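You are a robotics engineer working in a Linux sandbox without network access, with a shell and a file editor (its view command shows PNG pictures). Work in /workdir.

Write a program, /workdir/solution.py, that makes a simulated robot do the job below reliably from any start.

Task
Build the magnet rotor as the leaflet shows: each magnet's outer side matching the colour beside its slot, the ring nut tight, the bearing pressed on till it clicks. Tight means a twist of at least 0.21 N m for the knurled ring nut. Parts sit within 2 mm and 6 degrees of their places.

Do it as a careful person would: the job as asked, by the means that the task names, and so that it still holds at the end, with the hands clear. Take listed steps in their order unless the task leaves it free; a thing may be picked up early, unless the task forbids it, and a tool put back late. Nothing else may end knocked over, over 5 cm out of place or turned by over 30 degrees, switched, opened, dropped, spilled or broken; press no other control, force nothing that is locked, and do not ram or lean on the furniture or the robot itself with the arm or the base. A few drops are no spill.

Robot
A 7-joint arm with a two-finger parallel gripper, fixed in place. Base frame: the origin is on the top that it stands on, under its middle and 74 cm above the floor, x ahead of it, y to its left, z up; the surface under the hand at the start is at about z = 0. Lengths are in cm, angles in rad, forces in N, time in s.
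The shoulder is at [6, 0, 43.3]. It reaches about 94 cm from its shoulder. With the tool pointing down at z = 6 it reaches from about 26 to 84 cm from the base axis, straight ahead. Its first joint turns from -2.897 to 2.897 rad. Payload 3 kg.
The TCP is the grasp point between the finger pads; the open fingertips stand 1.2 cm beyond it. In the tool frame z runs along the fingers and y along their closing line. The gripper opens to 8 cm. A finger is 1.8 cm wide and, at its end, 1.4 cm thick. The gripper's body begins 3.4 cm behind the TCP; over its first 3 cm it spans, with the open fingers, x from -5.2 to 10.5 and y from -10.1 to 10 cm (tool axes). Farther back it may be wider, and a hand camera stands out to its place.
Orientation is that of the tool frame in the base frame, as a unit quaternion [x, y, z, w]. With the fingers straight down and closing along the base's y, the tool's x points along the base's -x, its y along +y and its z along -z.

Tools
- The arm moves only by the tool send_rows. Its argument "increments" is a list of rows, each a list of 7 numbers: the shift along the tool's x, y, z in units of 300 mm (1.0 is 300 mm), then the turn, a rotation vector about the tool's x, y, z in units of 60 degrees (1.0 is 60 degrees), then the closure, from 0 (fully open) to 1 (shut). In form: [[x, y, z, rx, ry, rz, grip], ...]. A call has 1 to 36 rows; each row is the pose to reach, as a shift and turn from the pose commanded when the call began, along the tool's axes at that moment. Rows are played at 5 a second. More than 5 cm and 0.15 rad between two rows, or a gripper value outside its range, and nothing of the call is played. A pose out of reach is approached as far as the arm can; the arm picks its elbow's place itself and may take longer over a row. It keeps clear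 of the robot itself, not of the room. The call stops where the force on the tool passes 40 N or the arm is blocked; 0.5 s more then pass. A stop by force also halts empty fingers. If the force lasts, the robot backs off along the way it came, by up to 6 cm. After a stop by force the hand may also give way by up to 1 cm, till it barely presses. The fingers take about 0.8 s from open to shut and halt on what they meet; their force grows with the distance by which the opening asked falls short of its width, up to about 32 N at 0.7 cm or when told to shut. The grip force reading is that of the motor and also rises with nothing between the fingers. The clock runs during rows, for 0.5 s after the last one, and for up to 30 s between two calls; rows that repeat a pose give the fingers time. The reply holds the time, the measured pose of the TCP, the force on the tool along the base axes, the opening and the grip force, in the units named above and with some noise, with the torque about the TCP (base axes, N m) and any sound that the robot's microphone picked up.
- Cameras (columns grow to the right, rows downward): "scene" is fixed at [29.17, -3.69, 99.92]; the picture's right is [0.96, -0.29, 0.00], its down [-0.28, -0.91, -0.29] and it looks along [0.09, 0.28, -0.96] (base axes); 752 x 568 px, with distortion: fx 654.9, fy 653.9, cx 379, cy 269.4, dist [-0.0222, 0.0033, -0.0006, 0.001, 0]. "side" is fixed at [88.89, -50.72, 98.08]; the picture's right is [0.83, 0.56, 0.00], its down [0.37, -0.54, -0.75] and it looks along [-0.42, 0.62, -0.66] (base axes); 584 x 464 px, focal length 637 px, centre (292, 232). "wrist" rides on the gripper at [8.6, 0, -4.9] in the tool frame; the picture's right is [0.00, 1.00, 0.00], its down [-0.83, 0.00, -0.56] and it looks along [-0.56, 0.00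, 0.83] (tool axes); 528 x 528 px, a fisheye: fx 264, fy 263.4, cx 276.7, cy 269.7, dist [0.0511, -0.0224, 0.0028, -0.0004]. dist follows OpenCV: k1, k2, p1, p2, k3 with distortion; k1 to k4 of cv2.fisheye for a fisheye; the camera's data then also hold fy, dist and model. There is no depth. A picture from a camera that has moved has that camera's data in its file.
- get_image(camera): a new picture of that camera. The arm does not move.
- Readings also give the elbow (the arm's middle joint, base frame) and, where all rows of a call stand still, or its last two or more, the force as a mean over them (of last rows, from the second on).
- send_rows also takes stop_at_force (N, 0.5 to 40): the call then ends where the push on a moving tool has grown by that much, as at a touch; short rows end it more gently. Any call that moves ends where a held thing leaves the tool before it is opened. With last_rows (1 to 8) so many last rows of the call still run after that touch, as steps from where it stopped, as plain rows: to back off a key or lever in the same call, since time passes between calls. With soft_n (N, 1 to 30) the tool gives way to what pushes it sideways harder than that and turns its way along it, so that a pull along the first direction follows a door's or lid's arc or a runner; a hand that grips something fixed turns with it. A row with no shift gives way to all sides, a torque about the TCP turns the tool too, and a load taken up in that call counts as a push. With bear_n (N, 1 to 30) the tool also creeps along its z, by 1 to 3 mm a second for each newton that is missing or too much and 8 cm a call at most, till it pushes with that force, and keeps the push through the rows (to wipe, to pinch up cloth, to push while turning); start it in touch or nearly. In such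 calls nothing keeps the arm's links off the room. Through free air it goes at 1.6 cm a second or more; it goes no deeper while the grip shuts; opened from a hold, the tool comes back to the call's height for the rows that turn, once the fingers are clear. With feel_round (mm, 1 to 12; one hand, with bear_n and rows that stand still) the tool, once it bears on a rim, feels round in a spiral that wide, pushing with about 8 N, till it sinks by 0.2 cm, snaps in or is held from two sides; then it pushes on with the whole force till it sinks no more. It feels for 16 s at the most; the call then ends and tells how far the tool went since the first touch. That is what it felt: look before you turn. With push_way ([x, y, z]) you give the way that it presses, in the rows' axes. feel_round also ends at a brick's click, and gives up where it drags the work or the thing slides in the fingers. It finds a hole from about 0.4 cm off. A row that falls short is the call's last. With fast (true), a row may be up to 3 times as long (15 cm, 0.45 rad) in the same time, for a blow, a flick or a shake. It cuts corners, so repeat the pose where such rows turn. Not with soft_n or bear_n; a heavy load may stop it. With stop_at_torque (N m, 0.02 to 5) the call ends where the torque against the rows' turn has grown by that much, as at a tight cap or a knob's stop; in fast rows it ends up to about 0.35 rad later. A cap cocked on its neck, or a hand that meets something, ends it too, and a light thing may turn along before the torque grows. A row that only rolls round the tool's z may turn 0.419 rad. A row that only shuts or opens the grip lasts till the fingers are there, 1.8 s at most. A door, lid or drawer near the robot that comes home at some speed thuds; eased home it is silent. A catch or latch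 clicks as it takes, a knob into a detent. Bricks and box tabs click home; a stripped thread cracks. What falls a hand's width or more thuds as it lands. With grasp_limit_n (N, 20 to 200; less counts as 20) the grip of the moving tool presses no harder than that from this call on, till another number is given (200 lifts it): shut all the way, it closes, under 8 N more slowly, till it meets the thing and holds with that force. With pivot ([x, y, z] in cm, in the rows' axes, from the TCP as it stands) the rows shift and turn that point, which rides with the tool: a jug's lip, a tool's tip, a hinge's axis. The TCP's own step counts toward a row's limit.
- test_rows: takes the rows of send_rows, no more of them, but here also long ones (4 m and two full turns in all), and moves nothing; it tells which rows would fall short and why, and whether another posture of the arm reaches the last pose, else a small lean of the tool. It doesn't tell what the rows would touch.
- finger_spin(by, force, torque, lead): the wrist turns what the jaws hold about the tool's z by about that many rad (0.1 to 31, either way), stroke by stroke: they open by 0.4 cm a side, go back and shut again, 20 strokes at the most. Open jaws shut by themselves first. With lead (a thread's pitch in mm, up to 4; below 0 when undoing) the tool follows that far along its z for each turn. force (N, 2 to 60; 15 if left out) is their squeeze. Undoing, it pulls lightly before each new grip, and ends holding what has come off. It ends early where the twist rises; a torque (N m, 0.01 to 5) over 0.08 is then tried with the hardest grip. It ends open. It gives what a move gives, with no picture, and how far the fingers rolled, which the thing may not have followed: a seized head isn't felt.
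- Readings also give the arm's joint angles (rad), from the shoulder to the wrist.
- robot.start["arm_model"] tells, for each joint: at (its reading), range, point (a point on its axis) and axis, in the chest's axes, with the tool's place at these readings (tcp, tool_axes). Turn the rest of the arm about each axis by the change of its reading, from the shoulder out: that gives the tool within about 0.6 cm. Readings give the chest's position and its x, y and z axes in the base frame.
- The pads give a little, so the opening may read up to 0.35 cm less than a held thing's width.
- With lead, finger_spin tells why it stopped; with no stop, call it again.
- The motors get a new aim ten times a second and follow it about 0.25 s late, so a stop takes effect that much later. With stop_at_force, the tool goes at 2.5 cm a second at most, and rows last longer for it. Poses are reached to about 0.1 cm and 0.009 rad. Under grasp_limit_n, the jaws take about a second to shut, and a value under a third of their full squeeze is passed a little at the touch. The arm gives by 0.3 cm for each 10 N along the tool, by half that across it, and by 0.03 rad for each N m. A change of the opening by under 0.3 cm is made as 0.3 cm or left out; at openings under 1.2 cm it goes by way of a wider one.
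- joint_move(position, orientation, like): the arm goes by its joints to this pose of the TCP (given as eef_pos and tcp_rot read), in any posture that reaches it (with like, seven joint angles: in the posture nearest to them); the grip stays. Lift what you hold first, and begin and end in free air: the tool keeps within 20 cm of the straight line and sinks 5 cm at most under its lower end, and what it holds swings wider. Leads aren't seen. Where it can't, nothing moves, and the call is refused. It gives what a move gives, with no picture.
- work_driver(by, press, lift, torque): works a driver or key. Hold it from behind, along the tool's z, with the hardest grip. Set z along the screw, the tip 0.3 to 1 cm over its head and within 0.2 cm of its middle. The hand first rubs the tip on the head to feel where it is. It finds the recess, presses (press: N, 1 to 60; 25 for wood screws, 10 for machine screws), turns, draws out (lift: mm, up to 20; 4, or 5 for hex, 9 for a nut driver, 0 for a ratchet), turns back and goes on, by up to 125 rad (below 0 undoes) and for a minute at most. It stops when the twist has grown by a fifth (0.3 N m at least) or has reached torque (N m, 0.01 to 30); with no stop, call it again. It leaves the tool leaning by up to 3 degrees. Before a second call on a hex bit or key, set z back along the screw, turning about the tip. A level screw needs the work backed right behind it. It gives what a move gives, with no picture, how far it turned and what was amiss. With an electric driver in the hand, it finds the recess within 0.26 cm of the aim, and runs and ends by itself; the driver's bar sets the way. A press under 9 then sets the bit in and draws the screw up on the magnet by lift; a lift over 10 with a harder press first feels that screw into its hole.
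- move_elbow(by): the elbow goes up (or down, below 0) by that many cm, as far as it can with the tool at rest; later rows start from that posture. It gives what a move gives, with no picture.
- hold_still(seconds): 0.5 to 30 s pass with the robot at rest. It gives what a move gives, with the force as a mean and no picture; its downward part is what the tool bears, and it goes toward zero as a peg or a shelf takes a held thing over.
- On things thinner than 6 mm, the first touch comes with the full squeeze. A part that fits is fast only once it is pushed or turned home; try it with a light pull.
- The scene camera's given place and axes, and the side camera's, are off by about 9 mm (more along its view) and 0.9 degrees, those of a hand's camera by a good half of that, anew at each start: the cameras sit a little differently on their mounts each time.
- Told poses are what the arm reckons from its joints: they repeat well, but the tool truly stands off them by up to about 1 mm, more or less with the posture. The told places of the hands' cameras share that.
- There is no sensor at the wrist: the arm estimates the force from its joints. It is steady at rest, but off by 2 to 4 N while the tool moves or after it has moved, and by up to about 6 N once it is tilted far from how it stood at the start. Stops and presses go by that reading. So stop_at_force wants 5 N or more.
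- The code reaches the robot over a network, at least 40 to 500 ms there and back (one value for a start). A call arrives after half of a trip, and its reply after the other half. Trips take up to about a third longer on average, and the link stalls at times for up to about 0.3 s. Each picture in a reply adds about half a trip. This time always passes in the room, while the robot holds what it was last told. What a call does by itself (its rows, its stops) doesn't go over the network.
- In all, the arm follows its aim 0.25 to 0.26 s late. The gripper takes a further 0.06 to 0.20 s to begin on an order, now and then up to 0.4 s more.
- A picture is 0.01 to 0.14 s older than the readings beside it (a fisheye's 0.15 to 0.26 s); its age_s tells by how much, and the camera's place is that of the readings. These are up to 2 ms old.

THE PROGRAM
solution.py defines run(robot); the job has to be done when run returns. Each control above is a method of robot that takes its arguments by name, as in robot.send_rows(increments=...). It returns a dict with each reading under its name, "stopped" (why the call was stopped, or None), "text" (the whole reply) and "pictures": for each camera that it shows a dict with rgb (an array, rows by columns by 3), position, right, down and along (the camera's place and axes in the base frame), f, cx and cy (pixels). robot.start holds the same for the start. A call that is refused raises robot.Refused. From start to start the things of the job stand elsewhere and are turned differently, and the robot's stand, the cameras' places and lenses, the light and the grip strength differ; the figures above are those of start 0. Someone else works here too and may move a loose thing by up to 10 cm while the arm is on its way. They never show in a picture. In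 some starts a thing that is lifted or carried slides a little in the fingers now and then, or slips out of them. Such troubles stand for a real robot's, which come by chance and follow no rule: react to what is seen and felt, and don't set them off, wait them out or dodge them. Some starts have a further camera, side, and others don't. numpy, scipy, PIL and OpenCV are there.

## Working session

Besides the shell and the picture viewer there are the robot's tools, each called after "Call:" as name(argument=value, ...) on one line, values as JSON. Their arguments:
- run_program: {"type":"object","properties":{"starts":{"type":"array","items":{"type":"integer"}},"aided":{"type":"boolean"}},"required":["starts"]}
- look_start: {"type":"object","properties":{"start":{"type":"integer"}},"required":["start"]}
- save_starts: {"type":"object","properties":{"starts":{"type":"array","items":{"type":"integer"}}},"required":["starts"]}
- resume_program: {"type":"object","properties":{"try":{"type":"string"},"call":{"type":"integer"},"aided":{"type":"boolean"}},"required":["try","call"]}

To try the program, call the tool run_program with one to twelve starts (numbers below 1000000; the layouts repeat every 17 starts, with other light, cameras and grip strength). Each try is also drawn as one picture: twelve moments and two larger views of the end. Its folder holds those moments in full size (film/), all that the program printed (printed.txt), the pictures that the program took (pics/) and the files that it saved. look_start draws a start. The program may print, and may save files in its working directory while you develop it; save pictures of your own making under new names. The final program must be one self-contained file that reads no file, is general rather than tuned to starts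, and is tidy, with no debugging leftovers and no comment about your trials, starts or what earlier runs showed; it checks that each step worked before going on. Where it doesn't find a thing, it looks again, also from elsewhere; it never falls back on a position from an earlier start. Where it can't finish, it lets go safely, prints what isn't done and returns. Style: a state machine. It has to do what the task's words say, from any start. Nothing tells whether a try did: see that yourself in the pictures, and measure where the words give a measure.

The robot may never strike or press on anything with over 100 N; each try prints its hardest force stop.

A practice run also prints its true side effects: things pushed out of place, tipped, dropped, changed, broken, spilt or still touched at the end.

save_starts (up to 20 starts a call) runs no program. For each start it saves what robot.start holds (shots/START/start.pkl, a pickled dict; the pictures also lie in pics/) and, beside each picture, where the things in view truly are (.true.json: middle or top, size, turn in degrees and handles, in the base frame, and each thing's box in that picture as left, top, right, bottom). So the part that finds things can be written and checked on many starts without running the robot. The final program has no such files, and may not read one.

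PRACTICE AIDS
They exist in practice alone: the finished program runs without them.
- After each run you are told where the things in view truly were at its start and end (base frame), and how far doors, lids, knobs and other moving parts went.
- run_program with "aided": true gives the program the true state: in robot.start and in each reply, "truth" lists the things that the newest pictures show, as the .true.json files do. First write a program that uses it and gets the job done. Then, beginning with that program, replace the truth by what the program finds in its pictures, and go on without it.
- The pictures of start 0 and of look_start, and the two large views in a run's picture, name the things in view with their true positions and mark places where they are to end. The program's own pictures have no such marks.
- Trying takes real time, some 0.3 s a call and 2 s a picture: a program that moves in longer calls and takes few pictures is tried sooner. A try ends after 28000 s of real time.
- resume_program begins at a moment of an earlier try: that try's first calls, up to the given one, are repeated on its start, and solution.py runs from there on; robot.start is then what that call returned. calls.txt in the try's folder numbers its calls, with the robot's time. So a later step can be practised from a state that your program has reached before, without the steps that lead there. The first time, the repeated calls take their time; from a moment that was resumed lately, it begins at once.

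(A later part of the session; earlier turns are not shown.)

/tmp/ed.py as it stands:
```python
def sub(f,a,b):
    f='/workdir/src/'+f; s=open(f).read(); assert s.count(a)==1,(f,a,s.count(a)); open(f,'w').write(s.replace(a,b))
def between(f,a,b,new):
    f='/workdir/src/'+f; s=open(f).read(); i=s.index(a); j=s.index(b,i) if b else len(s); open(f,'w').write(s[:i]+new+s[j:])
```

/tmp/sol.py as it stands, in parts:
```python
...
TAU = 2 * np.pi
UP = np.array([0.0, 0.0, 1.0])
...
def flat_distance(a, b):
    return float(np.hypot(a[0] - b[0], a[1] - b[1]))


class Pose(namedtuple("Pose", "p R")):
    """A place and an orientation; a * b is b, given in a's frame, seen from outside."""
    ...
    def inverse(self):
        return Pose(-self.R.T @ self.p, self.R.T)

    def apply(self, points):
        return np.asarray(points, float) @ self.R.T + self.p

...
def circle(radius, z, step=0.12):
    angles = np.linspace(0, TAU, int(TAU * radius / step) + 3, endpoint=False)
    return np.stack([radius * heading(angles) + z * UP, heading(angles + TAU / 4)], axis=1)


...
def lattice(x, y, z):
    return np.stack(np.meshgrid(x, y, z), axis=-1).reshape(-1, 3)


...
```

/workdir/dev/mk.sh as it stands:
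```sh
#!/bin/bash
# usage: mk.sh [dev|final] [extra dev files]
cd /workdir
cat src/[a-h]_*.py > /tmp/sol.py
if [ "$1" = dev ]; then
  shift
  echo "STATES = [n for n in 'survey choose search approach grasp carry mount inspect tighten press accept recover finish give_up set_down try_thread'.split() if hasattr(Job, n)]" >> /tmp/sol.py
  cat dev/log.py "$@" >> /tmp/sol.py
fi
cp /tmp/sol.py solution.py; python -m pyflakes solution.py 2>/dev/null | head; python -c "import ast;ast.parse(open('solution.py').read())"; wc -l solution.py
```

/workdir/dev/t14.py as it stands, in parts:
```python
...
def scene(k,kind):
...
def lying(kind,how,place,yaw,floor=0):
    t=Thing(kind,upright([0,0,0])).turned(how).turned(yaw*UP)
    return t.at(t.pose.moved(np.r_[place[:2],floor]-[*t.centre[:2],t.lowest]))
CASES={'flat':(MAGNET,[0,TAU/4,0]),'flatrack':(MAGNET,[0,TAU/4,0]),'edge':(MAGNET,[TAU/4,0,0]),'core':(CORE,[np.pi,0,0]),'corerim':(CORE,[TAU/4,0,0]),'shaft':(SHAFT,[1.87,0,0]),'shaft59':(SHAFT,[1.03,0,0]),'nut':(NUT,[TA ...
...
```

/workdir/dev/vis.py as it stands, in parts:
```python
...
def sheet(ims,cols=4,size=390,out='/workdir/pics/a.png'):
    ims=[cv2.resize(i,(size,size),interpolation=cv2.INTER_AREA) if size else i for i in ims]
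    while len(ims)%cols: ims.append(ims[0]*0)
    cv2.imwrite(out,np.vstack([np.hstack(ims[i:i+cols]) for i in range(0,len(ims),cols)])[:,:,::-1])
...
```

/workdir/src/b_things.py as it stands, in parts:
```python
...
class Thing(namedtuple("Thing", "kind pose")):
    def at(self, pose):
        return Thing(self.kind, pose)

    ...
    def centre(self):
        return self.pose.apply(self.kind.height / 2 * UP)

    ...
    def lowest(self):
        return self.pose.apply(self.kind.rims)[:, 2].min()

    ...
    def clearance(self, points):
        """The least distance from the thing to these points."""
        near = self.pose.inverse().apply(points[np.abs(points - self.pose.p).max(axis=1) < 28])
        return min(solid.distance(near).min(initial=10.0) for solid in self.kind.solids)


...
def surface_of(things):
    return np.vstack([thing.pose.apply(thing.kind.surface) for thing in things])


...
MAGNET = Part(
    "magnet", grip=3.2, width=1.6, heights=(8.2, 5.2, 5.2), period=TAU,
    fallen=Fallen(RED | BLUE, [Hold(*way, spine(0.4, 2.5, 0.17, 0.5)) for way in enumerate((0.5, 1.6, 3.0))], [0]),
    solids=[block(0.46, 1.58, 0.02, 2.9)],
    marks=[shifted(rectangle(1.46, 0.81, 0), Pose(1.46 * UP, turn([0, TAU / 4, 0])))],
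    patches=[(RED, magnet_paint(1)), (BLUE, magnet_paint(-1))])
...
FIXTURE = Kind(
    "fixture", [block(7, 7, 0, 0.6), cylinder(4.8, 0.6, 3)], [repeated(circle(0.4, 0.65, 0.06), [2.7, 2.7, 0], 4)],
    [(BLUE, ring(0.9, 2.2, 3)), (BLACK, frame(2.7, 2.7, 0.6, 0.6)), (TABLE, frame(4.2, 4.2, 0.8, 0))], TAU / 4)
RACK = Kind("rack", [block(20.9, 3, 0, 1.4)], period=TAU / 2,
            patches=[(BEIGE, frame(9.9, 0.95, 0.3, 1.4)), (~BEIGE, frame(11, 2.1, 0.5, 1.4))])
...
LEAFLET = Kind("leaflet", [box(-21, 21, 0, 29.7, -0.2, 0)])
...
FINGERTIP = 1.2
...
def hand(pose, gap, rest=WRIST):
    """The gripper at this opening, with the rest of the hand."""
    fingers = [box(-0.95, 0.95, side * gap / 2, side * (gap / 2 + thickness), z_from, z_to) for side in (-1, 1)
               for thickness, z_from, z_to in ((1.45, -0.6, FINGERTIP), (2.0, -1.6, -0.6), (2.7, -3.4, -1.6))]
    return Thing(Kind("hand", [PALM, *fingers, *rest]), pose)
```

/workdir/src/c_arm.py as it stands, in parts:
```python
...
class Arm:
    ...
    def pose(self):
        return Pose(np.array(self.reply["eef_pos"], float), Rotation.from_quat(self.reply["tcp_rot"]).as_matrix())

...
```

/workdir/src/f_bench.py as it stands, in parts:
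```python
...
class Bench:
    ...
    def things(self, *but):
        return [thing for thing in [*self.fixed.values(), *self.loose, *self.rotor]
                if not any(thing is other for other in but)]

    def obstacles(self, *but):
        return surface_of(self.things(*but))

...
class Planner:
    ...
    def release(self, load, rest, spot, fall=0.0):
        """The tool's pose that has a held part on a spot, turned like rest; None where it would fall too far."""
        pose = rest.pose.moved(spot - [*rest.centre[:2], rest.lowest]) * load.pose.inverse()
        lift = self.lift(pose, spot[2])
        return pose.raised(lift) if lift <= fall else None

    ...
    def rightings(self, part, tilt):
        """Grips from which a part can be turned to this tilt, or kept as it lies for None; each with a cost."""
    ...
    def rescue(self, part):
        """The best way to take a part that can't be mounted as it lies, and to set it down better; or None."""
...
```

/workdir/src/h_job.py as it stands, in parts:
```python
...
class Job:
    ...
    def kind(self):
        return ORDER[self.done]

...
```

```bash
cd /workdir && cat > /tmp/e2.py <<'E'
exec(open('/tmp/ed.py').read())
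f='f_bench.py'
between(f,'        others, surface = [thing for','                return grip, covers[k]','''        others = [thing for thing in self.bench.things() if thing.kind is not part.kind]
        fingers = [(hand(lowest, min(8.0, width + play), []), surface_of([between]))
                   for play, between in ((2.4, part), (0.6, gripped))]
        ledge = RACK.height * UP * (part.kind is MAGNET)
        for k in np.argsort(-covers)[:np.count_nonzero(covers > 0.015)]:
            grip = Pose(places[k], lowest.R)
            tips = grip.apply(lattice([-0.9, 0.9], np.outer([-1, 1], width / 2 + np.array([0, 0.7, 1.4])), FINGERTIP))
            if (all(pair.at(grip).clearance(between) > 0.1 for pair, between in fingers)
                    and self.release(gripped.at(grip.inverse() * gripped.pose), rest, ledge)
                    and min(thing.clearance(tips) for thing in others) > 0.08):
''')
E
python /tmp/e2.py; (for a in "shaft leaf 1 30" "nut close 3 16" "corerim leaf 4 16" "plate close 4 8"; do timeout 200 python dev/t24.py $a; done > /tmp/o1.txt 2>&1 &) ; for a in "shaft close 2 24" "flat close 5 24" "edge close 6 14" "core close 7 10"; do timeout 200 python dev/t24.py $a; done > /tmp/o2.txt 2>&1; sleep 45; cat /tmp/o1.txt /tmp/o2.txt | sed 's/ lean / /g; s/ set 0.0//g; s/ tilt / t/g' | cut -c1-210
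```

```text
shaft 8 at [52.48 12.2 ] r 48: [w0.6 g3.0 -0.0>-0.0 z4.9 set 0.5 t1.6] [w1.4 g3.8 0.2>-0.6 z1.9 t1.0] [w1.4 g2.8 -0.0>-1.1 z3.9 t0.0] UP 14s
shaft 8 at [53.99  6.88] r 48: [w1.4 g2.8 -0.0>-0.0 z1.9 t1.9] [w1.4 g2.8 -0.3>0.5 z2.7 t1.0] [w1.4 g2.8 -0.0>-1.1 z4.1 t0.0] UP 14s
shaft 8 at [ 70.69 -16.55] r 67: [w1.4 g2.8 0.3>-0.5 z1.9 t1.0] [w1.4 g2.8 0.1>-1.0 z3.7 t0.0] UP 7s
shaft 8 at [63.1  -0.16] r 57: [w0.6 g3.0 -0.0>-0.0 z4.9 set 0.5 t1.6] [w1.4 g3.8 0.2>-0.6 z1.9 t1.0] [w1.4 g2.8 0.1>-0.9 z3.6 t0.0] UP 11s
shaft 8 at [ 70.44 -11.45] r 65: [w0.6 g3.0 -0.4>-0.4 z4.5 set 0.5 t1.6] [w1.4 g2.8 -0.3>0.5 z2.7 t1.0] [w1.4 g2.8 0.1>-0.9 z3.6 t0.0] UP 13s
shaft 15 at [38.42 60.07] r 68: [w0.6 g3.0 -0.0>-0.0 z4.9 set 0.5 t1.6] [w1.4 g2.8 -0.3>0.5 z2.7 t1.0] [w1.4 g2.8 0.2>-0.8 z3.7 t0.0] UP 11s
shaft 0 at [44.36 46.19] r 60: [w0.6 g3.0 0.6>0.6 z4.6 set 0.5 t1.6] [w1.4 g3.8 0.2>-0.6 z1.9 t1.0] [w1.4 g2.8 0.1>-1.0 z3.7 t0.0] UP 9s
shaft 12 at [ 48.09 -25.29] r 49: [w0.6 g3.0 -0.0>-0.0 z4.9 set 0.5 t1.6] [w1.4 g2.8 -0.3>0.5 z2.7 t1.0] [w1.4 g2.8 -0.0>-1.1 z3.7 t0.0] UP 12s
shaft 15 at [25.58 52.19] r 56: [w0.6 g3.0 0.2>0.2 z4.8 set 0.5 t1.6] [w1.4 g3.8 0.2>-0.6 z1.9 t1.0] [w1.4 g2.8 -0.0>-1.1 z3.7 t0.0] UP 9s
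shaft 4 at [63.89 43.9 ] r 73: [w0.6 g3.0 -0.0>-0.0 z4.9 set 0.5 t1.6] [w1.4 g2.8 -0.4>0.4 z2.0 t1.0] [w1.4 g2.8 0.1>-1.0 z3.7 t0.0] UP 7s
shaft 15 at [43.01 60.79] r 71: [w1.4 g2.8 0.3>-0.5 z1.9 t1.0] [w1.4 g2.8 0.1>-1.0 z3.7 t0.0] UP 4s
shaft 1 at [ 40.26 -23.43] r 42: [w1.4 g3.8 -0.3>-1.2 z2.7 t1.0] [w1.4 g2.8 -0.0>-1.1 z4.1 t0.0] UP 3s
shaft 15 at [33.8  56.97] r 63: [w0.6 g3.0 -0.0>-0.0 z4.9 set 0.5 t1.6] [w1.4 g3.8 0.2>-0.6 z1.9 t1.0] [w1.4 g2.8 -0.0>-1.1 z3.7 t0.0] UP 10s
shaft 11 at [21.   36.44] r 39: [w1.4 g3.8 0.2>-0.6 z1.9 t1.0] [w1.4 g2.8 0.1>-1.0 z3.7 t0.0] UP 5s
shaft 15 at [42.05 60.81] r 71: [w0.6 g3.0 0.2>0.2 z4.8 set 0.5 t1.6] [w1.4 g3.8 0.2>-0.6 z1.9 t1.0] [w1.4 g2.8 -0.0>-1.1 z3.9 t0.0] UP 9s
shaft 15 at [26.43 48.97] r 53: [w1.4 g2.8 -0.1>0.7 z2.6 t1.0] [w1.4 g2.8 0.2>-0.8 z3.7 t0.0] UP 5s
shaft 4 at [33.28 45.24] r 53: [w0.6 g3.0 -0.0>-0.0 z4.9 set 0.5 t1.6] [w1.4 g3.8 -0.2>0.6 z1.9 t1.0] [w1.4 g2.8 -0.3>0.8 z3.7 t0.0] UP 8s
shaft 13 at [36.82 50.12] r 59: [w0.6 g3.0 0.2>0.2 z4.8 set 0.5 t1.6] [w1.4 g2.8 -0.3>0.5 z2.7 t1.0] [w1.4 g2.8 0.1>-0.9 z3.6 t0.0] UP 9s
nut 13 at [27.13 39.23] r 45: [w1.2 g2.6 -0.0>-0.0 z1.5 t1.6] [w2.8 g4.2 0.4>-0.8 z2.0 t0.3] UP 6s
nut 1 at [ 38.47 -56.24] r 65: [w2.8 g4.2 0.4>-0.8 z2.0 t0.3] UP 3s
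nut 4 at [21.05 46.29] r 49: [w2.8 g3.5 0.0>-1.0 z2.3 t0.6] UP 1s
nut 8 at [50.39 -9.65] r 45: [w2.8 g4.2 -1.0>-1.0 z2.1 set 0.4 t1.6] [w2.8 g4.2 0.5>-0.8 z1.8 t0.3] UP 7s
nut 11 at [20.45 38.45] r 41: [w1.2 g2.6 0.4>0.4 z1.5 set 0.4 t1.6] [w2.8 g4.2 0.4>-0.9 z1.9 t0.3] UP 10s
nut 11 at [55.42 38.51] r 63: [w1.2 g2.6 -0.0>-0.0 z1.5 set 0.4 t1.6] [w2.8 g4.2 -0.8>0.5 z1.8 t0.3] UP 14s
nut 1 at [ 36.72 -57.77] r 65: [w2.8 g4.2 0.4>-0.8 z2.0 t0.3] UP 4s
nut 1 at [ 33.2 -24.6] r 37: [w1.2 g2.6 -0.2>-0.2 z1.5 t1.6] [w2.8 g4.2 0.4>-0.8 z2.0 t0.3] UP 5s
nut 11 at [35.26 48.18] r 56: [w1.2 g3.6 0.2>0.2 z1.4 set 0.4 t1.6] [w2.8 g4.2 -0.8>0.5 z1.8 t0.3] UP 8s
nut 11 at [24.98 30.39] r 36: [w2.8 g4.2 0.4>-0.9 z1.9 t0.3] UP 1s
corerim 12 at [ 48.67 -33.96] r 55: [w5.8 g7.2 -0.0>-0.0 z3.3 set 0.4 t1.6] [w5.8 g7.2 0.5>-1.1 z3.4 t0.0] UP 10s
corerim 13 at [49.47 52.61] r 68: [w3.0 g4.4 -0.0>-0.0 z3.3 t1.6] [w5.8 g7.2 -1.1>0.5 z2.9 t0.0] UP 11s
corerim 0 at [23.17 48.96] r 52: [w5.8 g7.2 -0.0>-0.0 z3.5 set 0.4 t1.6] [w5.8 g7.2 -1.1>0.5 z2.9 t0.0] UP 12s
corerim 1 at [ 43.93 -33.92] r 51: [w5.8 g7.2 0.6>-1.0 z3.2 t0.0] UP 4s
corerim 12 at [ 48.11 -26.96] r 50: [w3.0 g4.4 0.6>0.6 z2.6 t1.6] [w5.8 g7.2 0.6>-1.0 z3.2 t0.0] UP 16s
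corerim 1 at [ 45.06 -45.8 ] r 60: [w5.8 g7.2 -1.0>0.6 z2.9 t0.0] UP 3s
corerim 13 at [27.3  48.37] r 53: [w3.0 g4.4 0.4>0.4 z3.9 t1.6] [w5.8 g7.2 0.6>-1.0 z3.2 t0.0] UP 14s
shaft 4 at [27.75 40.04] r 46: [w0.6 g3.0 -0.0>-0.0 z4.9 set 0.5 t1.6] [w1.4 g2.8 -0.3>0.5 z2.7 t1.0] [w1.4 g2.8 0.1>-0.9 z3.6 t0.0] UP 13s
shaft 13 at [38.28 49.91] r 59: [w1.4 g2.8 0.3>-0.5 z1.9 t1.0] [w1.4 g2.8 0.1>-1.0 z3.7 t0.0] UP 9s
shaft 4 at [36.63 38.88] r 49: [w1.4 g2.1 0.3>-0.5 z2.7 t1.0] [w1.4 g2.8 0.1>-0.9 z3.6 t0.0] UP 6s
shaft 4 at [17.23 40.15] r 42: [w1.4 g2.8 0.3>-0.5 z1.9 t1.0] [w1.4 g2.8 0.1>-1.0 z3.7 t0.0] UP 7s
shaft 8 at [ 63.73 -15.68] r 60: [w1.4 g2.8 -0.4>0.4 z2.0 t1.0] [w1.4 g2.8 0.1>-1.0 z3.7 t0.0] UP 9s
shaft 0 at [33.26 34.98] r 44: [w1.4 g3.8 0.2>-0.6 z1.9 t1.0] [w1.4 g2.8 -0.0>-1.1 z3.7 t0.0] UP 9s
shaft 11 at [40.41 24.89] r 42: [w1.4 g2.8 0.3>-0.5 z2.7 t1.0] [w1.4 g2.8 0.1>-1.0 z3.7 t0.0] UP 9s
shaft 1 at [ 43.09 -38.06] r 53: [w1.4 g2.8 -0.0>-0.0 z2.1 t1.9] [w1.4 g3.8 0.2>-0.6 z1.9 t1.0] [w1.4 g2.8 0.2>-0.8 z3.7 t0.0] UP 11s
shaft 8 at [57.83  5.08] r 52: [w1.4 g2.8 0.5>-0.3 z2.4 t1.0] [w1.4 g2.8 0.1>-1.0 z3.7 t0.0] UP 3s
shaft 4 at [49.61 35.05] r 56: [w0.6 g3.0 -0.0>-0.0 z4.9 set 0.5 t1.6] [w1.4 g3.8 -0.2>0.6 z1.9 t1.0] [w1.4 g2.8 -0.3>0.8 z3.7 t0.0] UP 9s
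shaft 15 at [31.89 38.03] r 46: [w1.4 g2.8 -0.5>0.3 z2.4 t1.0] [w1.4 g2.8 0.2>-0.8 z3.7 t0.0] UP 4s
flat 11 at [39.22 39.95] r 52: [w1.6 g4.0 -0.0>-0.0 z1.3 set 0.4 t1.6] [w1.6 g3.0 0.5>-1.1 z1.6 t3.1] UP 11s
flat 13 at [40.35 34.32] r 49: NONE 2s
flat 15 at [51.64 46.93] r 65: NONE 3s
flat 11 at [49.18 37.88] r 57: [w3.0 g4.4 -0.0>-0.0 z1.3 t1.6] [w1.6 g3.0 0.5>-1.1 z1.6 t3.1] UP 10s
flat 1 at [ 35.18 -19.56] r 35: [w3.0 g5.4 -0.0>-0.0 z1.3 set 0.4 t1.6] [w1.6 g3.0 0.5>-1.1 z1.6 t0.0] UP 5s
flat 8 at [40.28 -8.61] r 35: [w1.6 g3.0 0.5>-1.1 z1.6 t3.1] UP 4s
flat 12 at [ 29.1  -64.95] r 69: NONE 3s
flat 15 at [14.71 22.97] r 25: NONE 3s
flat 8 at [ 44.24 -13.53] r 41: NONE 3s
flat 15 at [41.07 37.07] r 51: NONE 2s
flat 8 at [44.8  -5.51] r 39: [w3.0 g4.4 -0.8>-0.8 z1.6 t1.6] [w1.6 g3.0 0.5>-1.1 z1.6 t3.1] UP 8s
flat 11 at [49.05 18.58] r 47: [w3.0 g5.4 -0.8>-0.8 z1.6 set 0.4 t1.6] [w1.6 g3.0 0.5>-1.1 z1.6 t3.1] UP 9s
edge 8 at [ 60.56 -34.19] r 64: [w3.0 g4.4 -0.0>-0.0 z1.3 set 0.4 t1.6] [w0.5 g1.9 0.5>-1.1 z1.6 t0.0] UP 7s
edge 1 at [ 44.19 -32.08] r 50: [w0.5 g1.9 0.4>-1.2 z1.6 t3.1] UP 4s
edge 12 at [ 34.18 -59.13] r 66: [w0.5 g2.9 0.6>0.6 z2.4 set 0.4 t1.6] [w0.5 g1.9 0.5>-1.1 z1.6 t3.1] UP 10s
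edge 15 at [54.12 55.02] r 73: [w0.5 g1.9 0.5>-1.1 z1.6 t0.0] UP 6s
edge 1 at [ 44.35 -18.81] r 43: NONE 7s
edge 12 at [ 36.69 -44.16] r 54: [w0.5 g1.9 -0.9>0.7 z1.6 t3.1] UP 5s
edge 13 at [61.04 28.5 ] r 62: [w0.5 g1.9 -0.4>-0.4 z1.6 set 0.4 t1.6] [w0.5 g1.9 0.5>-1.1 z1.6 t0.0] UP 15s
core 11 at [40.06 48.47] r 59: [w5.8 g7.2 0.5>-1.0 z2.0 t1.6] [w5.8 g7.2 0.5>-1.1 z3.4 t0.0] UP 8s
core 15 at [43.06 32.03] r 49: [w5.8 g7.2 0.5>-1.0 z2.0 t1.6] [w5.8 g7.2 0.6>-1.0 z3.4 t0.0] UP 8s
core 12 at [ 42.49 -51.71] r 63: [w5.8 g7.2 -0.9>0.6 z2.1 t1.6] [w5.8 g7.2 -1.1>0.5 z3.2 t0.0] UP 10s
core 0 at [46.02 44.95] r 60: [w5.8 g7.2 0.5>-1.0 z2.0 t1.6] [w5.8 g7.2 0.5>-1.1 z3.4 t0.0] UP 8s
core 1 at [ 34.64 -58.28] r 65: [w5.8 g7.2 0.5>-1.0 z2.0 t1.6] [w5.8 g7.2 0.6>-1.0 z3.2 t0.0] UP 7s
```

```bash
cd /workdir && cat > dev/t25.py <<'E'
exec(open('/workdir/dev/t14.py').read().split("if __name__")[0])
name,seed,n=sys.argv[1],int(sys.argv[2]),int(sys.argv[3]); rng=np.random.default_rng(seed); kind,how=CASES[name]; ims=[]; tot=0
for i in range(n):
    k=int(rng.choice([0,1,4,8,11,12,13,15]))
    a,b,p,part=scene(k,kind)
    F=b.fixed[FIXTURE].pose.p; ob=b.obstacles(); L=b.fixed[LEAFLET].pose
    while True:
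        t=lying(kind,how,F+rng.uniform(-25,25,3),rng.uniform(0,TAU)); c=t.clearance(ob)
        if 0.03<c<0.6 and 24<flat_distance(t.centre,[6,0])<75 and L.inverse().apply(t.centre)[2]>0 and min(o.clearance(t.centre[None]) for o in b.things())>0: break
    b.loose.append(t); pl=p.rescue(t); tot+=1
    if pl: continue
    near=sorted((round(t.clearance(surface_of([o])),1),o.kind.name) for o in b.things(t))[:2]
    print(k,t.centre,near,len(list(p.rightings(t,None))),flush=True)
    im=np.full((300,300,3),255,np.uint8)
    for pts,col in ((ob[ob[:,2]>3.5],(200,200,255)),(ob[ob[:,2]<=3.5],(0,0,0)),(surface_of([t]),(255,0,0))):
        for q in (pts[:,:2]-t.centre[:2])*[12,-12]+150: cv2.circle(im,tuple(q.astype(int).tolist()),1,col,-1)
    im[0]=im[:,0]=0; ims.append(im)
print(len(ims),'of',tot)
if ims: sheet(ims,4,300,sys.argv[4])
E
(timeout 500 python dev/t25.py flat 1 30 pics/b.png > /tmp/o1.txt 2>&1 &); timeout 500 python dev/t25.py flat 2 30 pics/a.png; sleep 20; cat /tmp/o1.txt
```

```text
4 [61.21 32.55  0.23] [(np.float64(0.1), 'rack'), (np.float64(7.3), 'bearing')] 0
1 of 30
15 [16.87 21.96  0.23] [(np.float64(0.3), 'plate'), (np.float64(6.7), 'platform')] 39
1 [ 20.21 -33.25   0.23] [(np.float64(0.1), 'fixture'), (np.float64(2.5), 'shaft')] 17
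2 of 30
```

View /workdir/pics/a.png

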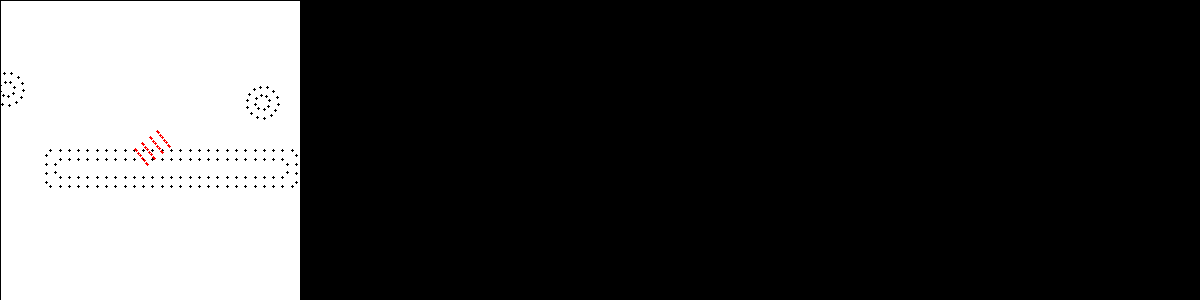

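```bash
cd /workdir && dev/mk.sh dev
```

```text
2064 solution.py
```

Call:
run_program(starts=[101,107,108,109,111,113,114,115,116,117,118,119], aided=true)

```text
start 101: the program ran to its end; ended at 1069 s after 523 calls; force stops 0; side effects: none; picture: runs/028_start101/film.png
truly, at the start (base frame, cm): rotor shaft middle [21.5, 25.4, 6.3], turned 4.0 degrees; balancing plate middle [20.3, 25.1, 0.4], turned -35.0 degrees; slotted rotor core middle [39.7, 33.0, 1.5], turned 107.0 degrees; rotor magnet middle [50.0, 21.0, 1.9], turned 0.0 degrees; rotor magnet middle [53.2, 21.0, 1.9], turned -180.0 degrees; rotor magnet middle [56.4, 21.0, 1.9], turned -180.0 degrees; rotor magnet middle [59.6, 21.0, 1.9], turned 0.0 degrees; rotor magnet middle [62.8, 21.0, 1.9], turned -180.0 degrees; rotor magnet middle [66.0, 21.0, 1.9], turned 0.0 degrees; knurled ring nut middle [56.0, 35.3, 0.6], turned 106.0 degrees; rotor bearing middle [50.3, 34.6, 0.4], turned -126.0 degrees
truly, at the end (base frame, cm): rotor shaft middle [35.0, 24.0, 6.7], turned -3.0 degrees; balancing plate middle [35.0, 24.0, 8.6], turned 69.0 degrees; slotted rotor core middle [35.0, 24.0, 6.7], turned 119.0 degrees; rotor magnet middle [34.0, 25.8, 6.7], turned 119.0 degrees; rotor magnet middle [36.0, 22.2, 6.7], turned 119.0 degrees; rotor magnet middle [36.1, 25.8, 6.7], turned -121.0 degrees; rotor magnet middle [37.1, 24.0, 6.7], turned -1.0 degrees; rotor magnet middle [33.9, 22.2, 6.7], turned -122.0 degrees; rotor magnet middle [32.9, 24.0, 6.7], turned -1.0 degrees; knurled ring nut middle [35.0, 24.0, 9.6], turned 105.0 degrees; rotor bearing middle [35.0, 24.0, 11.0], turned -125.0 degrees; leaflet middle [39.3, 55.3, 13.3], turned 8.0 degrees
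  (8) carry: the arm was stopped: stopped in row 5: the held thing left the tool; the commanded pose is now the measured one
A view is left out: the arm was stopped: the held thing left the tool; the commanded pose is now the measured one
solution.py:488: RuntimeWarning: divide by zero encountered in scalar divide
  joints = np.clip(joints + step * min(1.0, 0.4 / np.abs(step).max()), self.low, self.high)
The rotor is built.
time 1068.8

start 107: the program ran to its end; ended at 790 s after 382 calls; force stops 0; side effects: none; picture: runs/028_start107/film.png
truly, at the start (base frame, cm): rotor shaft middle [44.9, 5.0, 5.5], turned -154.0 degrees; balancing plate middle [57.0, 5.6, 0.4], turned -60.0 degrees; slotted rotor core middle [37.8, 16.0, 1.5], turned 163.0 degrees; rotor magnet middle [60.8, -17.0, 1.9], turned -45.0 degrees; rotor magnet middle [63.1, -19.2, 1.9], turned 135.0 degrees; rotor magnet middle [65.3, -21.5, 1.9], turned 135.0 degrees; rotor magnet middle [67.6, -23.8, 1.9], turned -45.0 degrees; rotor magnet middle [69.9, -26.0, 1.9], turned 135.0 degrees; rotor magnet middle [72.1, -28.3, 1.9], turned -45.0 degrees; knurled ring nut middle [59.6, -10.1, 0.6], turned -131.0 degrees; rotor bearing middle [76.1, -13.1, 0.4], turned -19.0 degrees
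truly, at the end (base frame, cm): rotor shaft middle [52.3, -4.3, 6.7], turned 133.0 degrees; balancing plate middle [52.3, -4.3, 8.6], turned -74.0 degrees; slotted rotor core middle [52.3, -4.3, 6.7], turned 134.0 degrees; rotor magnet middle [52.9, -2.2, 6.7], turned -106.0 degrees; rotor magnet middle [51.7, -6.3, 6.7], turned -106.0 degrees; rotor magnet middle [50.9, -2.8, 6.7], turned 134.0 degrees; rotor magnet middle [50.3, -4.7, 6.7], turned 13.0 degrees; rotor magnet middle [53.8, -5.8, 6.7], turned 134.0 degrees; rotor magnet middle [54.4, -3.7, 6.7], turned 14.0 degrees; knurled ring nut middle [52.3, -4.3, 9.6], turned 122.0 degrees; rotor bearing middle [52.3, -4.3, 11.0], turned -35.0 degrees; leaflet middle [81.4, 6.8, 13.3], turned -49.0 degrees
The rotor is built.
time 790.1

start 108: the program ran to its end; ended at 802 s after 357 calls; force stops 0; side effects: none; picture: runs/028_start108/film.png
truly, at the start (base frame, cm): rotor shaft middle [35.9, 43.3, 5.5], turned -173.0 degrees; balancing plate middle [27.5, 33.1, 0.4], turned 134.0 degrees; slotted rotor core middle [29.1, 20.4, 1.5], turned 173.0 degrees; rotor magnet middle [55.0, 31.0, 1.9], turned 0.0 degrees; rotor magnet middle [58.2, 31.0, 1.9], turned -180.0 degrees; rotor magnet middle [61.4, 31.0, 1.9], turned -180.0 degrees; rotor magnet middle [64.6, 31.0, 1.9], turned 0.0 degrees; rotor magnet middle [67.8, 31.0, 1.9], turned -180.0 degrees; rotor magnet middle [71.0, 31.0, 1.9], turned 0.0 degrees; knurled ring nut middle [45.8, 45.3, 0.6], turned -27.0 degrees; rotor bearing middle [59.1, 50.8, 0.4], turned -60.0 degrees
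truly, at the end (base frame, cm): rotor shaft middle [40.0, 34.0, 6.7], turned 178.0 degrees; balancing plate middle [40.0, 34.0, 8.6], turned 104.0 degrees; slotted rotor core middle [40.0, 34.0, 6.7], turned 180.0 degrees; rotor magnet middle [41.0, 32.2, 6.7], turned -60.0 degrees; rotor magnet middle [39.0, 35.8, 6.7], turned -60.0 degrees; rotor magnet middle [37.9, 34.0, 6.7], turned 180.0 degrees; rotor magnet middle [39.0, 32.2, 6.7], turned 62.0 degrees; rotor magnet middle [42.1, 34.0, 6.7], turned 180.0 degrees; rotor magnet middle [41.0, 35.8, 6.7], turned 60.0 degrees; knurled ring nut middle [40.0, 34.0, 9.6], turned -86.0 degrees; rotor bearing middle [40.0, 34.0, 11.0], turned -29.0 degrees; leaflet middle [31.3, 60.9, 13.3], turned 5.0 degrees
The rotor is built.
time 802.3

start 109: the program ran to its end; ended at 724 s after 372 calls; force stops 0; side effects: none; picture: runs/028_start109/film.png
truly, at the start (base frame, cm): rotor shaft middle [31.2, 42.2, 5.5], turned 23.0 degrees; balancing plate middle [17.0, 24.5, 0.4], turned -10.0 degrees; slotted rotor core middle [33.7, 14.0, 1.5], turned 161.0 degrees; rotor magnet middle [45.0, 26.0, 1.9], turned 0.0 degrees; rotor magnet middle [48.2, 26.0, 1.9], turned -180.0 degrees; rotor magnet middle [51.4, 26.0, 1.9], turned -180.0 degrees; rotor magnet middle [54.6, 26.0, 1.9], turned 0.0 degrees; rotor magnet middle [57.8, 26.0, 1.9], turned -180.0 degrees; rotor magnet middle [61.0, 26.0, 1.9], turned 0.0 degrees; knurled ring nut middle [40.9, 36.4, 0.6], turned 113.0 degrees; rotor bearing middle [48.8, 35.3, 0.4], turned 97.0 degrees; leaflet middle [33.1, 59.8, 13.3], turned 4.0 degrees
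truly, at the end (base frame, cm): rotor shaft middle [30.0, 29.0, 6.7], turned -1.0 degrees; balancing plate middle [30.0, 29.0, 8.6], turned 49.0 degrees; slotted rotor core middle [30.0, 29.0, 6.7], turned 179.0 degrees; rotor magnet middle [29.0, 30.8, 6.7], turned -61.0 degrees; rotor magnet middle [31.0, 27.2, 6.7], turned -60.0 degrees; rotor magnet middle [27.9, 29.0, 6.7], turned 179.0 degrees; rotor magnet middle [28.9, 27.2, 6.7], turned 59.0 degrees; rotor magnet middle [32.1, 29.0, 6.7], turned 179.0 degrees; rotor magnet middle [31.1, 30.8, 6.7], turned 59.0 degrees; knurled ring nut middle [30.0, 29.0, 9.6], turned 78.0 degrees; rotor bearing middle [30.0, 29.0, 11.0], turned 97.0 degrees; leaflet middle [33.1, 59.8, 13.3], turned 4.0 degrees
The rotor is built.
time 724.2

start 111: the program ran to its end; ended at 845 s after 416 calls; force stops 0; side effects: none; picture: runs/028_start111/film.png
truly, at the start (base frame, cm): rotor shaft middle [21.3, 33.9, 5.5], turned -126.0 degrees; balancing plate middle [9.7, 48.3, 0.4], turned 36.0 degrees; slotted rotor core middle [37.0, 21.9, 1.5], turned 106.0 degrees; rotor magnet middle [55.0, 31.0, 1.9], turned 0.0 degrees; rotor magnet middle [58.2, 31.0, 1.9], turned -180.0 degrees; rotor magnet middle [61.4, 31.0, 1.9], turned -180.0 degrees; rotor magnet middle [64.6, 31.0, 1.9], turned 0.0 degrees; rotor magnet middle [67.8, 31.0, 1.9], turned -180.0 degrees; rotor magnet middle [71.0, 31.0, 1.9], turned 0.0 degrees; knurled ring nut middle [46.8, 33.0, 0.6], turned -59.0 degrees; rotor bearing middle [56.8, 40.4, 0.4], turned 101.0 degrees; leaflet middle [36.2, 66.6, 13.3], turned 1.0 degrees
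truly, at the end (base frame, cm): rotor shaft middle [40.0, 34.0, 6.7], turned 178.0 degrees; balancing plate middle [40.0, 34.0, 8.6], turned -25.0 degrees; slotted rotor core middle [40.0, 34.0, 6.7], turned 119.0 degrees; rotor magnet middle [39.0, 35.9, 6.7], turned 119.0 degrees; rotor magnet middle [41.0, 32.2, 6.7], turned 119.0 degrees; rotor magnet middle [41.1, 35.8, 6.7], turned -121.0 degrees; rotor magnet middle [42.1, 34.0, 6.7], turned -2.0 degrees; rotor magnet middle [38.9, 32.2, 6.7], turned -121.0 degrees; rotor magnet middle [37.9, 34.1, 6.7], turned -1.0 degrees; knurled ring nut middle [40.0, 34.0, 9.6], turned -62.0 degrees; rotor bearing middle [40.0, 34.0, 11.0], turned 101.0 degrees; leaflet middle [36.2, 66.6, 13.3], turned 1.0 degrees
The rotor is built.
time 844.6

start 113: the program ran to its end; ended at 1008 s after 486 calls; force stops 0; side effects: none; picture: runs/028_start113/film.png
truly, at the start (base frame, cm): rotor shaft middle [38.5, 36.3, 5.5], turned -135.0 degrees; balancing plate middle [47.6, 20.2, 0.4], turned 75.0 degrees; slotted rotor core middle [32.6, 23.1, 1.5], turned 165.0 degrees; rotor magnet middle [52.3, 39.6, 1.9], turned 45.0 degrees; rotor magnet middle [54.6, 41.9, 1.9], turned -135.0 degrees; rotor magnet middle [56.9, 44.1, 1.9], turned -135.0 degrees; rotor magnet middle [59.1, 46.4, 1.9], turned 45.0 degrees; rotor magnet middle [61.4, 48.6, 1.9], turned -135.0 degrees; rotor magnet middle [63.6, 50.9, 1.9], turned 45.0 degrees; knurled ring nut middle [42.1, 41.0, 0.6], turned -39.0 degrees; rotor bearing middle [55.4, 57.3, 0.4], turned -125.0 degrees; leaflet middle [18.3, 49.7, 13.3], turned 32.0 degrees
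truly, at the end (base frame, cm): rotor shaft middle [39.6, 31.1, 6.7], turned -137.0 degrees; balancing plate middle [39.6, 31.1, 8.6], turned 119.0 degrees; slotted rotor core middle [39.6, 31.1, 6.7], turned 165.0 degrees; rotor magnet middle [39.1, 33.1, 6.7], turned -75.0 degrees; rotor magnet middle [40.2, 29.1, 6.7], turned -75.0 degrees; rotor magnet middle [37.6, 31.6, 6.7], turned 165.0 degrees; rotor magnet middle [41.1, 32.6, 6.7], turned 45.0 degrees; rotor magnet middle [41.6, 30.5, 6.7], turned 165.0 degrees; rotor magnet middle [38.1, 29.6, 6.7], turned 46.0 degrees; knurled ring nut middle [39.6, 31.1, 9.6], turned -25.0 degrees; rotor bearing middle [39.6, 31.1, 11.0], turned -140.0 degrees; leaflet middle [18.3, 49.7, 13.3], turned 32.0 degrees
  (0) mount: the shaft does not go on
  (0) mount: the shaft does not go on
  (0) mount: the shaft does not go on
The rotor is built.
time 1007.5

start 114: the program ran to its end; ended at 720 s after 373 calls; force stops 0; side effects: none; picture: runs/028_start114/film.png
truly, at the start (base frame, cm): rotor shaft middle [19.1, -41.8, 5.5], turned -52.0 degrees; balancing plate middle [20.2, -29.5, 0.4], turned -166.0 degrees; slotted rotor core middle [24.3, -20.0, 1.5], turned 63.0 degrees; rotor magnet middle [31.0, -55.0, 1.9], turned -90.0 degrees; rotor magnet middle [31.0, -58.2, 1.9], turned 90.0 degrees; rotor magnet middle [31.0, -61.4, 1.9], turned 90.0 degrees; rotor magnet middle [31.0, -64.6, 1.9], turned -90.0 degrees; rotor magnet middle [31.0, -67.8, 1.9], turned 90.0 degrees; rotor magnet middle [31.0, -71.0, 1.9], turned -90.0 degrees; knurled ring nut middle [32.3, -46.6, 0.6], turned -16.0 degrees; rotor bearing middle [39.5, -55.2, 0.4], turned 47.0 degrees
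truly, at the end (base frame, cm): rotor shaft middle [34.0, -40.0, 6.7], turned 88.0 degrees; balancing plate middle [34.0, -40.0, 8.6], turned -168.0 degrees; slotted rotor core middle [34.0, -40.0, 6.7], turned 27.0 degrees; rotor magnet middle [35.8, -39.0, 6.7], turned 28.0 degrees; rotor magnet middle [32.1, -40.9, 6.7], turned 27.0 degrees; rotor magnet middle [35.7, -41.1, 6.7], turned 148.0 degrees; rotor magnet middle [33.8, -42.1, 6.7], turned -93.0 degrees; rotor magnet middle [32.2, -38.9, 6.7], turned 147.0 degrees; rotor magnet middle [34.0, -37.9, 6.7], turned -93.0 degrees; knurled ring nut middle [34.0, -40.0, 9.6], turned 160.0 degrees; rotor bearing middle [34.0, -40.0, 11.0], turned 47.0 degrees; leaflet middle [60.6, -33.9, 13.3], turned -82.0 degrees
The rotor is built.
time 719.6

start 115: the program ran to its end; ended at 705 s after 358 calls; force stops 0; side effects: none; picture: runs/028_start115/film.png
truly, at the start (base frame, cm): rotor shaft middle [30.7, 35.0, 5.5], turned 57.0 degrees; balancing plate middle [22.9, 25.9, 0.4], turned 70.0 degrees; slotted rotor core middle [35.1, 23.8, 1.5], turned 32.0 degrees; rotor magnet middle [55.0, 31.0, 1.9], turned 0.0 degrees; rotor magnet middle [58.2, 31.0, 1.9], turned -180.0 degrees; rotor magnet middle [61.4, 31.0, 1.9], turned -180.0 degrees; rotor magnet middle [64.6, 31.0, 1.9], turned 0.0 degrees; rotor magnet middle [67.8, 31.0, 1.9], turned -180.0 degrees; rotor magnet middle [71.0, 31.0, 1.9], turned 0.0 degrees; knurled ring nut middle [44.7, 24.6, 0.6], turned 147.0 degrees; rotor bearing middle [68.6, 42.9, 0.4], turned -72.0 degrees
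truly, at the end (base frame, cm): rotor shaft middle [40.0, 34.0, 6.7], turned 178.0 degrees; balancing plate middle [40.0, 34.0, 8.6], turned 40.0 degrees; slotted rotor core middle [40.0, 34.0, 6.7], turned 60.0 degrees; rotor magnet middle [38.9, 35.8, 6.7], turned -60.0 degrees; rotor magnet middle [41.0, 32.2, 6.7], turned -60.0 degrees; rotor magnet middle [42.1, 34.0, 6.7], turned 179.0 degrees; rotor magnet middle [38.9, 32.2, 6.7], turned 60.0 degrees; rotor magnet middle [37.9, 34.0, 6.7], turned 180.0 degrees; rotor magnet middle [41.0, 35.8, 6.7], turned 60.0 degrees; knurled ring nut middle [40.0, 34.0, 9.6], turned 116.0 degrees; rotor bearing middle [40.0, 34.0, 11.0], turned -71.0 degrees; leaflet middle [32.1, 61.4, 13.3], turned 11.0 degrees
The rotor is built.
time 705.1

start 116: the program ran to its end; ended at 1382 s after 536 calls; force stops 0; side effects: none; picture: runs/028_start116/film.png
truly, at the start (base frame, cm): rotor shaft middle [34.0, 39.0, 5.5], turned 118.0 degrees; balancing plate middle [18.1, 23.6, 0.4], turned -55.0 degrees; slotted rotor core middle [48.7, 41.2, 1.5], turned 89.0 degrees; rotor magnet middle [55.0, 31.0, 1.9], turned 0.0 degrees; rotor magnet middle [58.2, 31.0, 1.9], turned -180.0 degrees; rotor magnet middle [61.4, 31.0, 1.9], turned -180.0 degrees; rotor magnet middle [64.6, 31.0, 1.9], turned 0.0 degrees; rotor magnet middle [67.8, 31.0, 1.9], turned -180.0 degrees; rotor magnet middle [71.0, 31.0, 1.9], turned 0.0 degrees; knurled ring nut middle [58.3, 43.2, 0.6], turned 172.0 degrees; rotor bearing middle [72.4, 37.6, 0.4], turned 34.0 degrees
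truly, at the end (base frame, cm): rotor shaft middle [40.0, 34.0, 6.7], turned 180.0 degrees; balancing plate middle [40.0, 34.0, 8.6], turned -80.0 degrees; slotted rotor core middle [40.0, 34.0, 6.7], turned 61.0 degrees; rotor magnet middle [41.1, 32.2, 6.7], turned -59.0 degrees; rotor magnet middle [38.9, 35.8, 6.7], turned -59.0 degrees; rotor magnet middle [42.1, 34.0, 6.7], turned -179.0 degrees; rotor magnet middle [41.0, 35.8, 6.7], turned 61.0 degrees; rotor magnet middle [37.9, 34.0, 6.7], turned -179.0 degrees; rotor magnet middle [39.0, 32.2, 6.7], turned 61.0 degrees; knurled ring nut middle [40.0, 34.0, 9.6], turned 142.0 degrees; rotor bearing middle [40.0, 34.0, 11.0], turned 34.0 degrees; leaflet middle [47.5, 62.2, 13.3], turned -16.0 degrees
  (0) mount: the shaft does not go on
  (6) carry: the arm was stopped: the held thing left the tool; the commanded pose is now the measured one
  (9) approach: the ring nut is not where it was
The rotor is built.
time 1381.4

start 117: the program ran to its end; ended at 721 s after 370 calls; force stops 0; side effects: none; picture: runs/028_start117/film.png
truly, at the start (base frame, cm): rotor shaft middle [35.3, 37.8, 6.1], turned -41.0 degrees; balancing plate middle [14.9, 24.6, 0.4], turned -114.0 degrees; slotted rotor core middle [46.8, 29.1, 1.5], turned -82.0 degrees; rotor magnet middle [52.3, 46.7, 1.9], turned 45.0 degrees; rotor magnet middle [54.6, 48.9, 1.9], turned -135.0 degrees; rotor magnet middle [56.9, 51.2, 1.9], turned -135.0 degrees; rotor magnet middle [59.1, 53.5, 1.9], turned 45.0 degrees; rotor magnet middle [61.4, 55.7, 1.9], turned -135.0 degrees; rotor magnet middle [63.6, 58.0, 1.9], turned 45.0 degrees; knurled ring nut middle [34.7, 47.7, 0.6], turned 81.0 degrees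; rotor bearing middle [51.3, 54.0, 0.4], turned 179.0 degrees; leaflet middle [27.3, 66.5, 13.3], turned 30.0 degrees
truly, at the end (base frame, cm): rotor shaft middle [39.6, 38.2, 6.7], turned 42.0 degrees; balancing plate middle [39.6, 38.2, 8.6], turned -133.0 degrees; slotted rotor core middle [39.6, 38.2, 6.7], turned -20.0 degrees; rotor magnet middle [39.2, 40.2, 6.7], turned 101.0 degrees; rotor magnet middle [41.2, 39.5, 6.7], turned -140.0 degrees; rotor magnet middle [38.0, 36.8, 6.7], turned -140.0 degrees; rotor magnet middle [40.0, 36.1, 6.7], turned 100.0 degrees; rotor magnet middle [37.6, 38.9, 6.7], turned -20.0 degrees; rotor magnet middle [41.6, 37.5, 6.7], turned -20.0 degrees; knurled ring nut middle [39.6, 38.2, 9.6], turned 61.0 degrees; rotor bearing middle [39.6, 38.2, 11.0], turned 135.0 degrees; leaflet middle [27.3, 66.5, 13.3], turned 30.0 degrees
The rotor is built.
time 721.0

start 118: the program ran to its end; ended at 996 s after 461 calls; force stops 0; side effects: none; picture: runs/028_start118/film.png
truly, at the start (base frame, cm): rotor shaft middle [21.5, 25.4, 6.3], turned 4.0 degrees; balancing plate middle [20.3, 25.1, 0.4], turned -35.0 degrees; slotted rotor core middle [39.7, 33.0, 1.5], turned 107.0 degrees; rotor magnet middle [50.0, 21.0, 1.9], turned 0.0 degrees; rotor magnet middle [53.2, 21.0, 1.9], turned -180.0 degrees; rotor magnet middle [56.4, 21.0, 1.9], turned -180.0 degrees; rotor magnet middle [59.6, 21.0, 1.9], turned 0.0 degrees; rotor magnet middle [62.8, 21.0, 1.9], turned -180.0 degrees; rotor magnet middle [66.0, 21.0, 1.9], turned 0.0 degrees; knurled ring nut middle [56.0, 35.3, 0.6], turned 106.0 degrees; rotor bearing middle [50.3, 34.6, 0.4], turned -126.0 degrees
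truly, at the end (base frame, cm): rotor shaft middle [35.0, 24.0, 6.7], turned -3.0 degrees; balancing plate middle [35.0, 24.0, 8.6], turned -97.0 degrees; slotted rotor core middle [35.0, 24.0, 6.7], turned 117.0 degrees; rotor magnet middle [34.1, 25.9, 6.7], turned 117.0 degrees; rotor magnet middle [36.0, 22.1, 6.7], turned 117.0 degrees; rotor magnet middle [36.1, 25.7, 6.7], turned -123.0 degrees; rotor magnet middle [37.1, 23.9, 6.7], turned -3.0 degrees; rotor magnet middle [33.9, 22.2, 6.7], turned -122.0 degrees; rotor magnet middle [32.9, 24.1, 6.7], turned -3.0 degrees; knurled ring nut middle [35.0, 24.0, 9.6], turned 104.0 degrees; rotor bearing middle [35.0, 24.0, 11.0], turned -125.0 degrees; leaflet middle [39.3, 55.3, 13.3], turned 8.0 degrees
  (0) mount: the shaft does not go on
The rotor is built.
time 995.6

start 119: the program ran to its end; ended at 732 s after 378 calls; force stops 0; side effects: none; picture: runs/028_start119/film.png
truly, at the start (base frame, cm): rotor shaft middle [25.7, 21.5, 5.5], turned 20.0 degrees; balancing plate middle [20.1, 30.5, 0.4], turned 9.0 degrees; slotted rotor core middle [5.1, 39.0, 1.5], turned -148.0 degrees; rotor magnet middle [55.0, 26.0, 1.9], turned 0.0 degrees; rotor magnet middle [58.2, 26.0, 1.9], turned -180.0 degrees; rotor magnet middle [61.4, 26.0, 1.9], turned -180.0 degrees; rotor magnet middle [64.6, 26.0, 1.9], turned 0.0 degrees; rotor magnet middle [67.8, 26.0, 1.9], turned -180.0 degrees; rotor magnet middle [71.0, 26.0, 1.9], turned 0.0 degrees; knurled ring nut middle [57.0, 36.6, 0.6], turned -40.0 degrees; rotor bearing middle [63.5, 39.0, 0.4], turned -22.0 degrees; leaflet middle [33.7, 59.5, 13.3], turned -8.0 degrees
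truly, at the end (base frame, cm): rotor shaft middle [40.0, 29.0, 6.7], turned -1.0 degrees; balancing plate middle [40.0, 29.0, 8.6], turned -52.0 degrees; slotted rotor core middle [40.0, 29.0, 6.7], turned 177.0 degrees; rotor magnet middle [39.1, 30.9, 6.7], turned -63.0 degrees; rotor magnet middle [40.9, 27.1, 6.7], turned -63.0 degrees; rotor magnet middle [42.1, 28.9, 6.7], turned 177.0 degrees; rotor magnet middle [38.9, 27.2, 6.7], turned 57.0 degrees; rotor magnet middle [37.9, 29.1, 6.7], turned 176.0 degrees; rotor magnet middle [41.1, 30.7, 6.7], turned 57.0 degrees; knurled ring nut middle [40.0, 29.0, 9.6], turned -45.0 degrees; rotor bearing middle [40.0, 29.0, 11.0], turned -22.0 degrees; leaflet middle [33.7, 59.5, 13.3], turned -8.0 degrees
The rotor is built.
time 731.8
```

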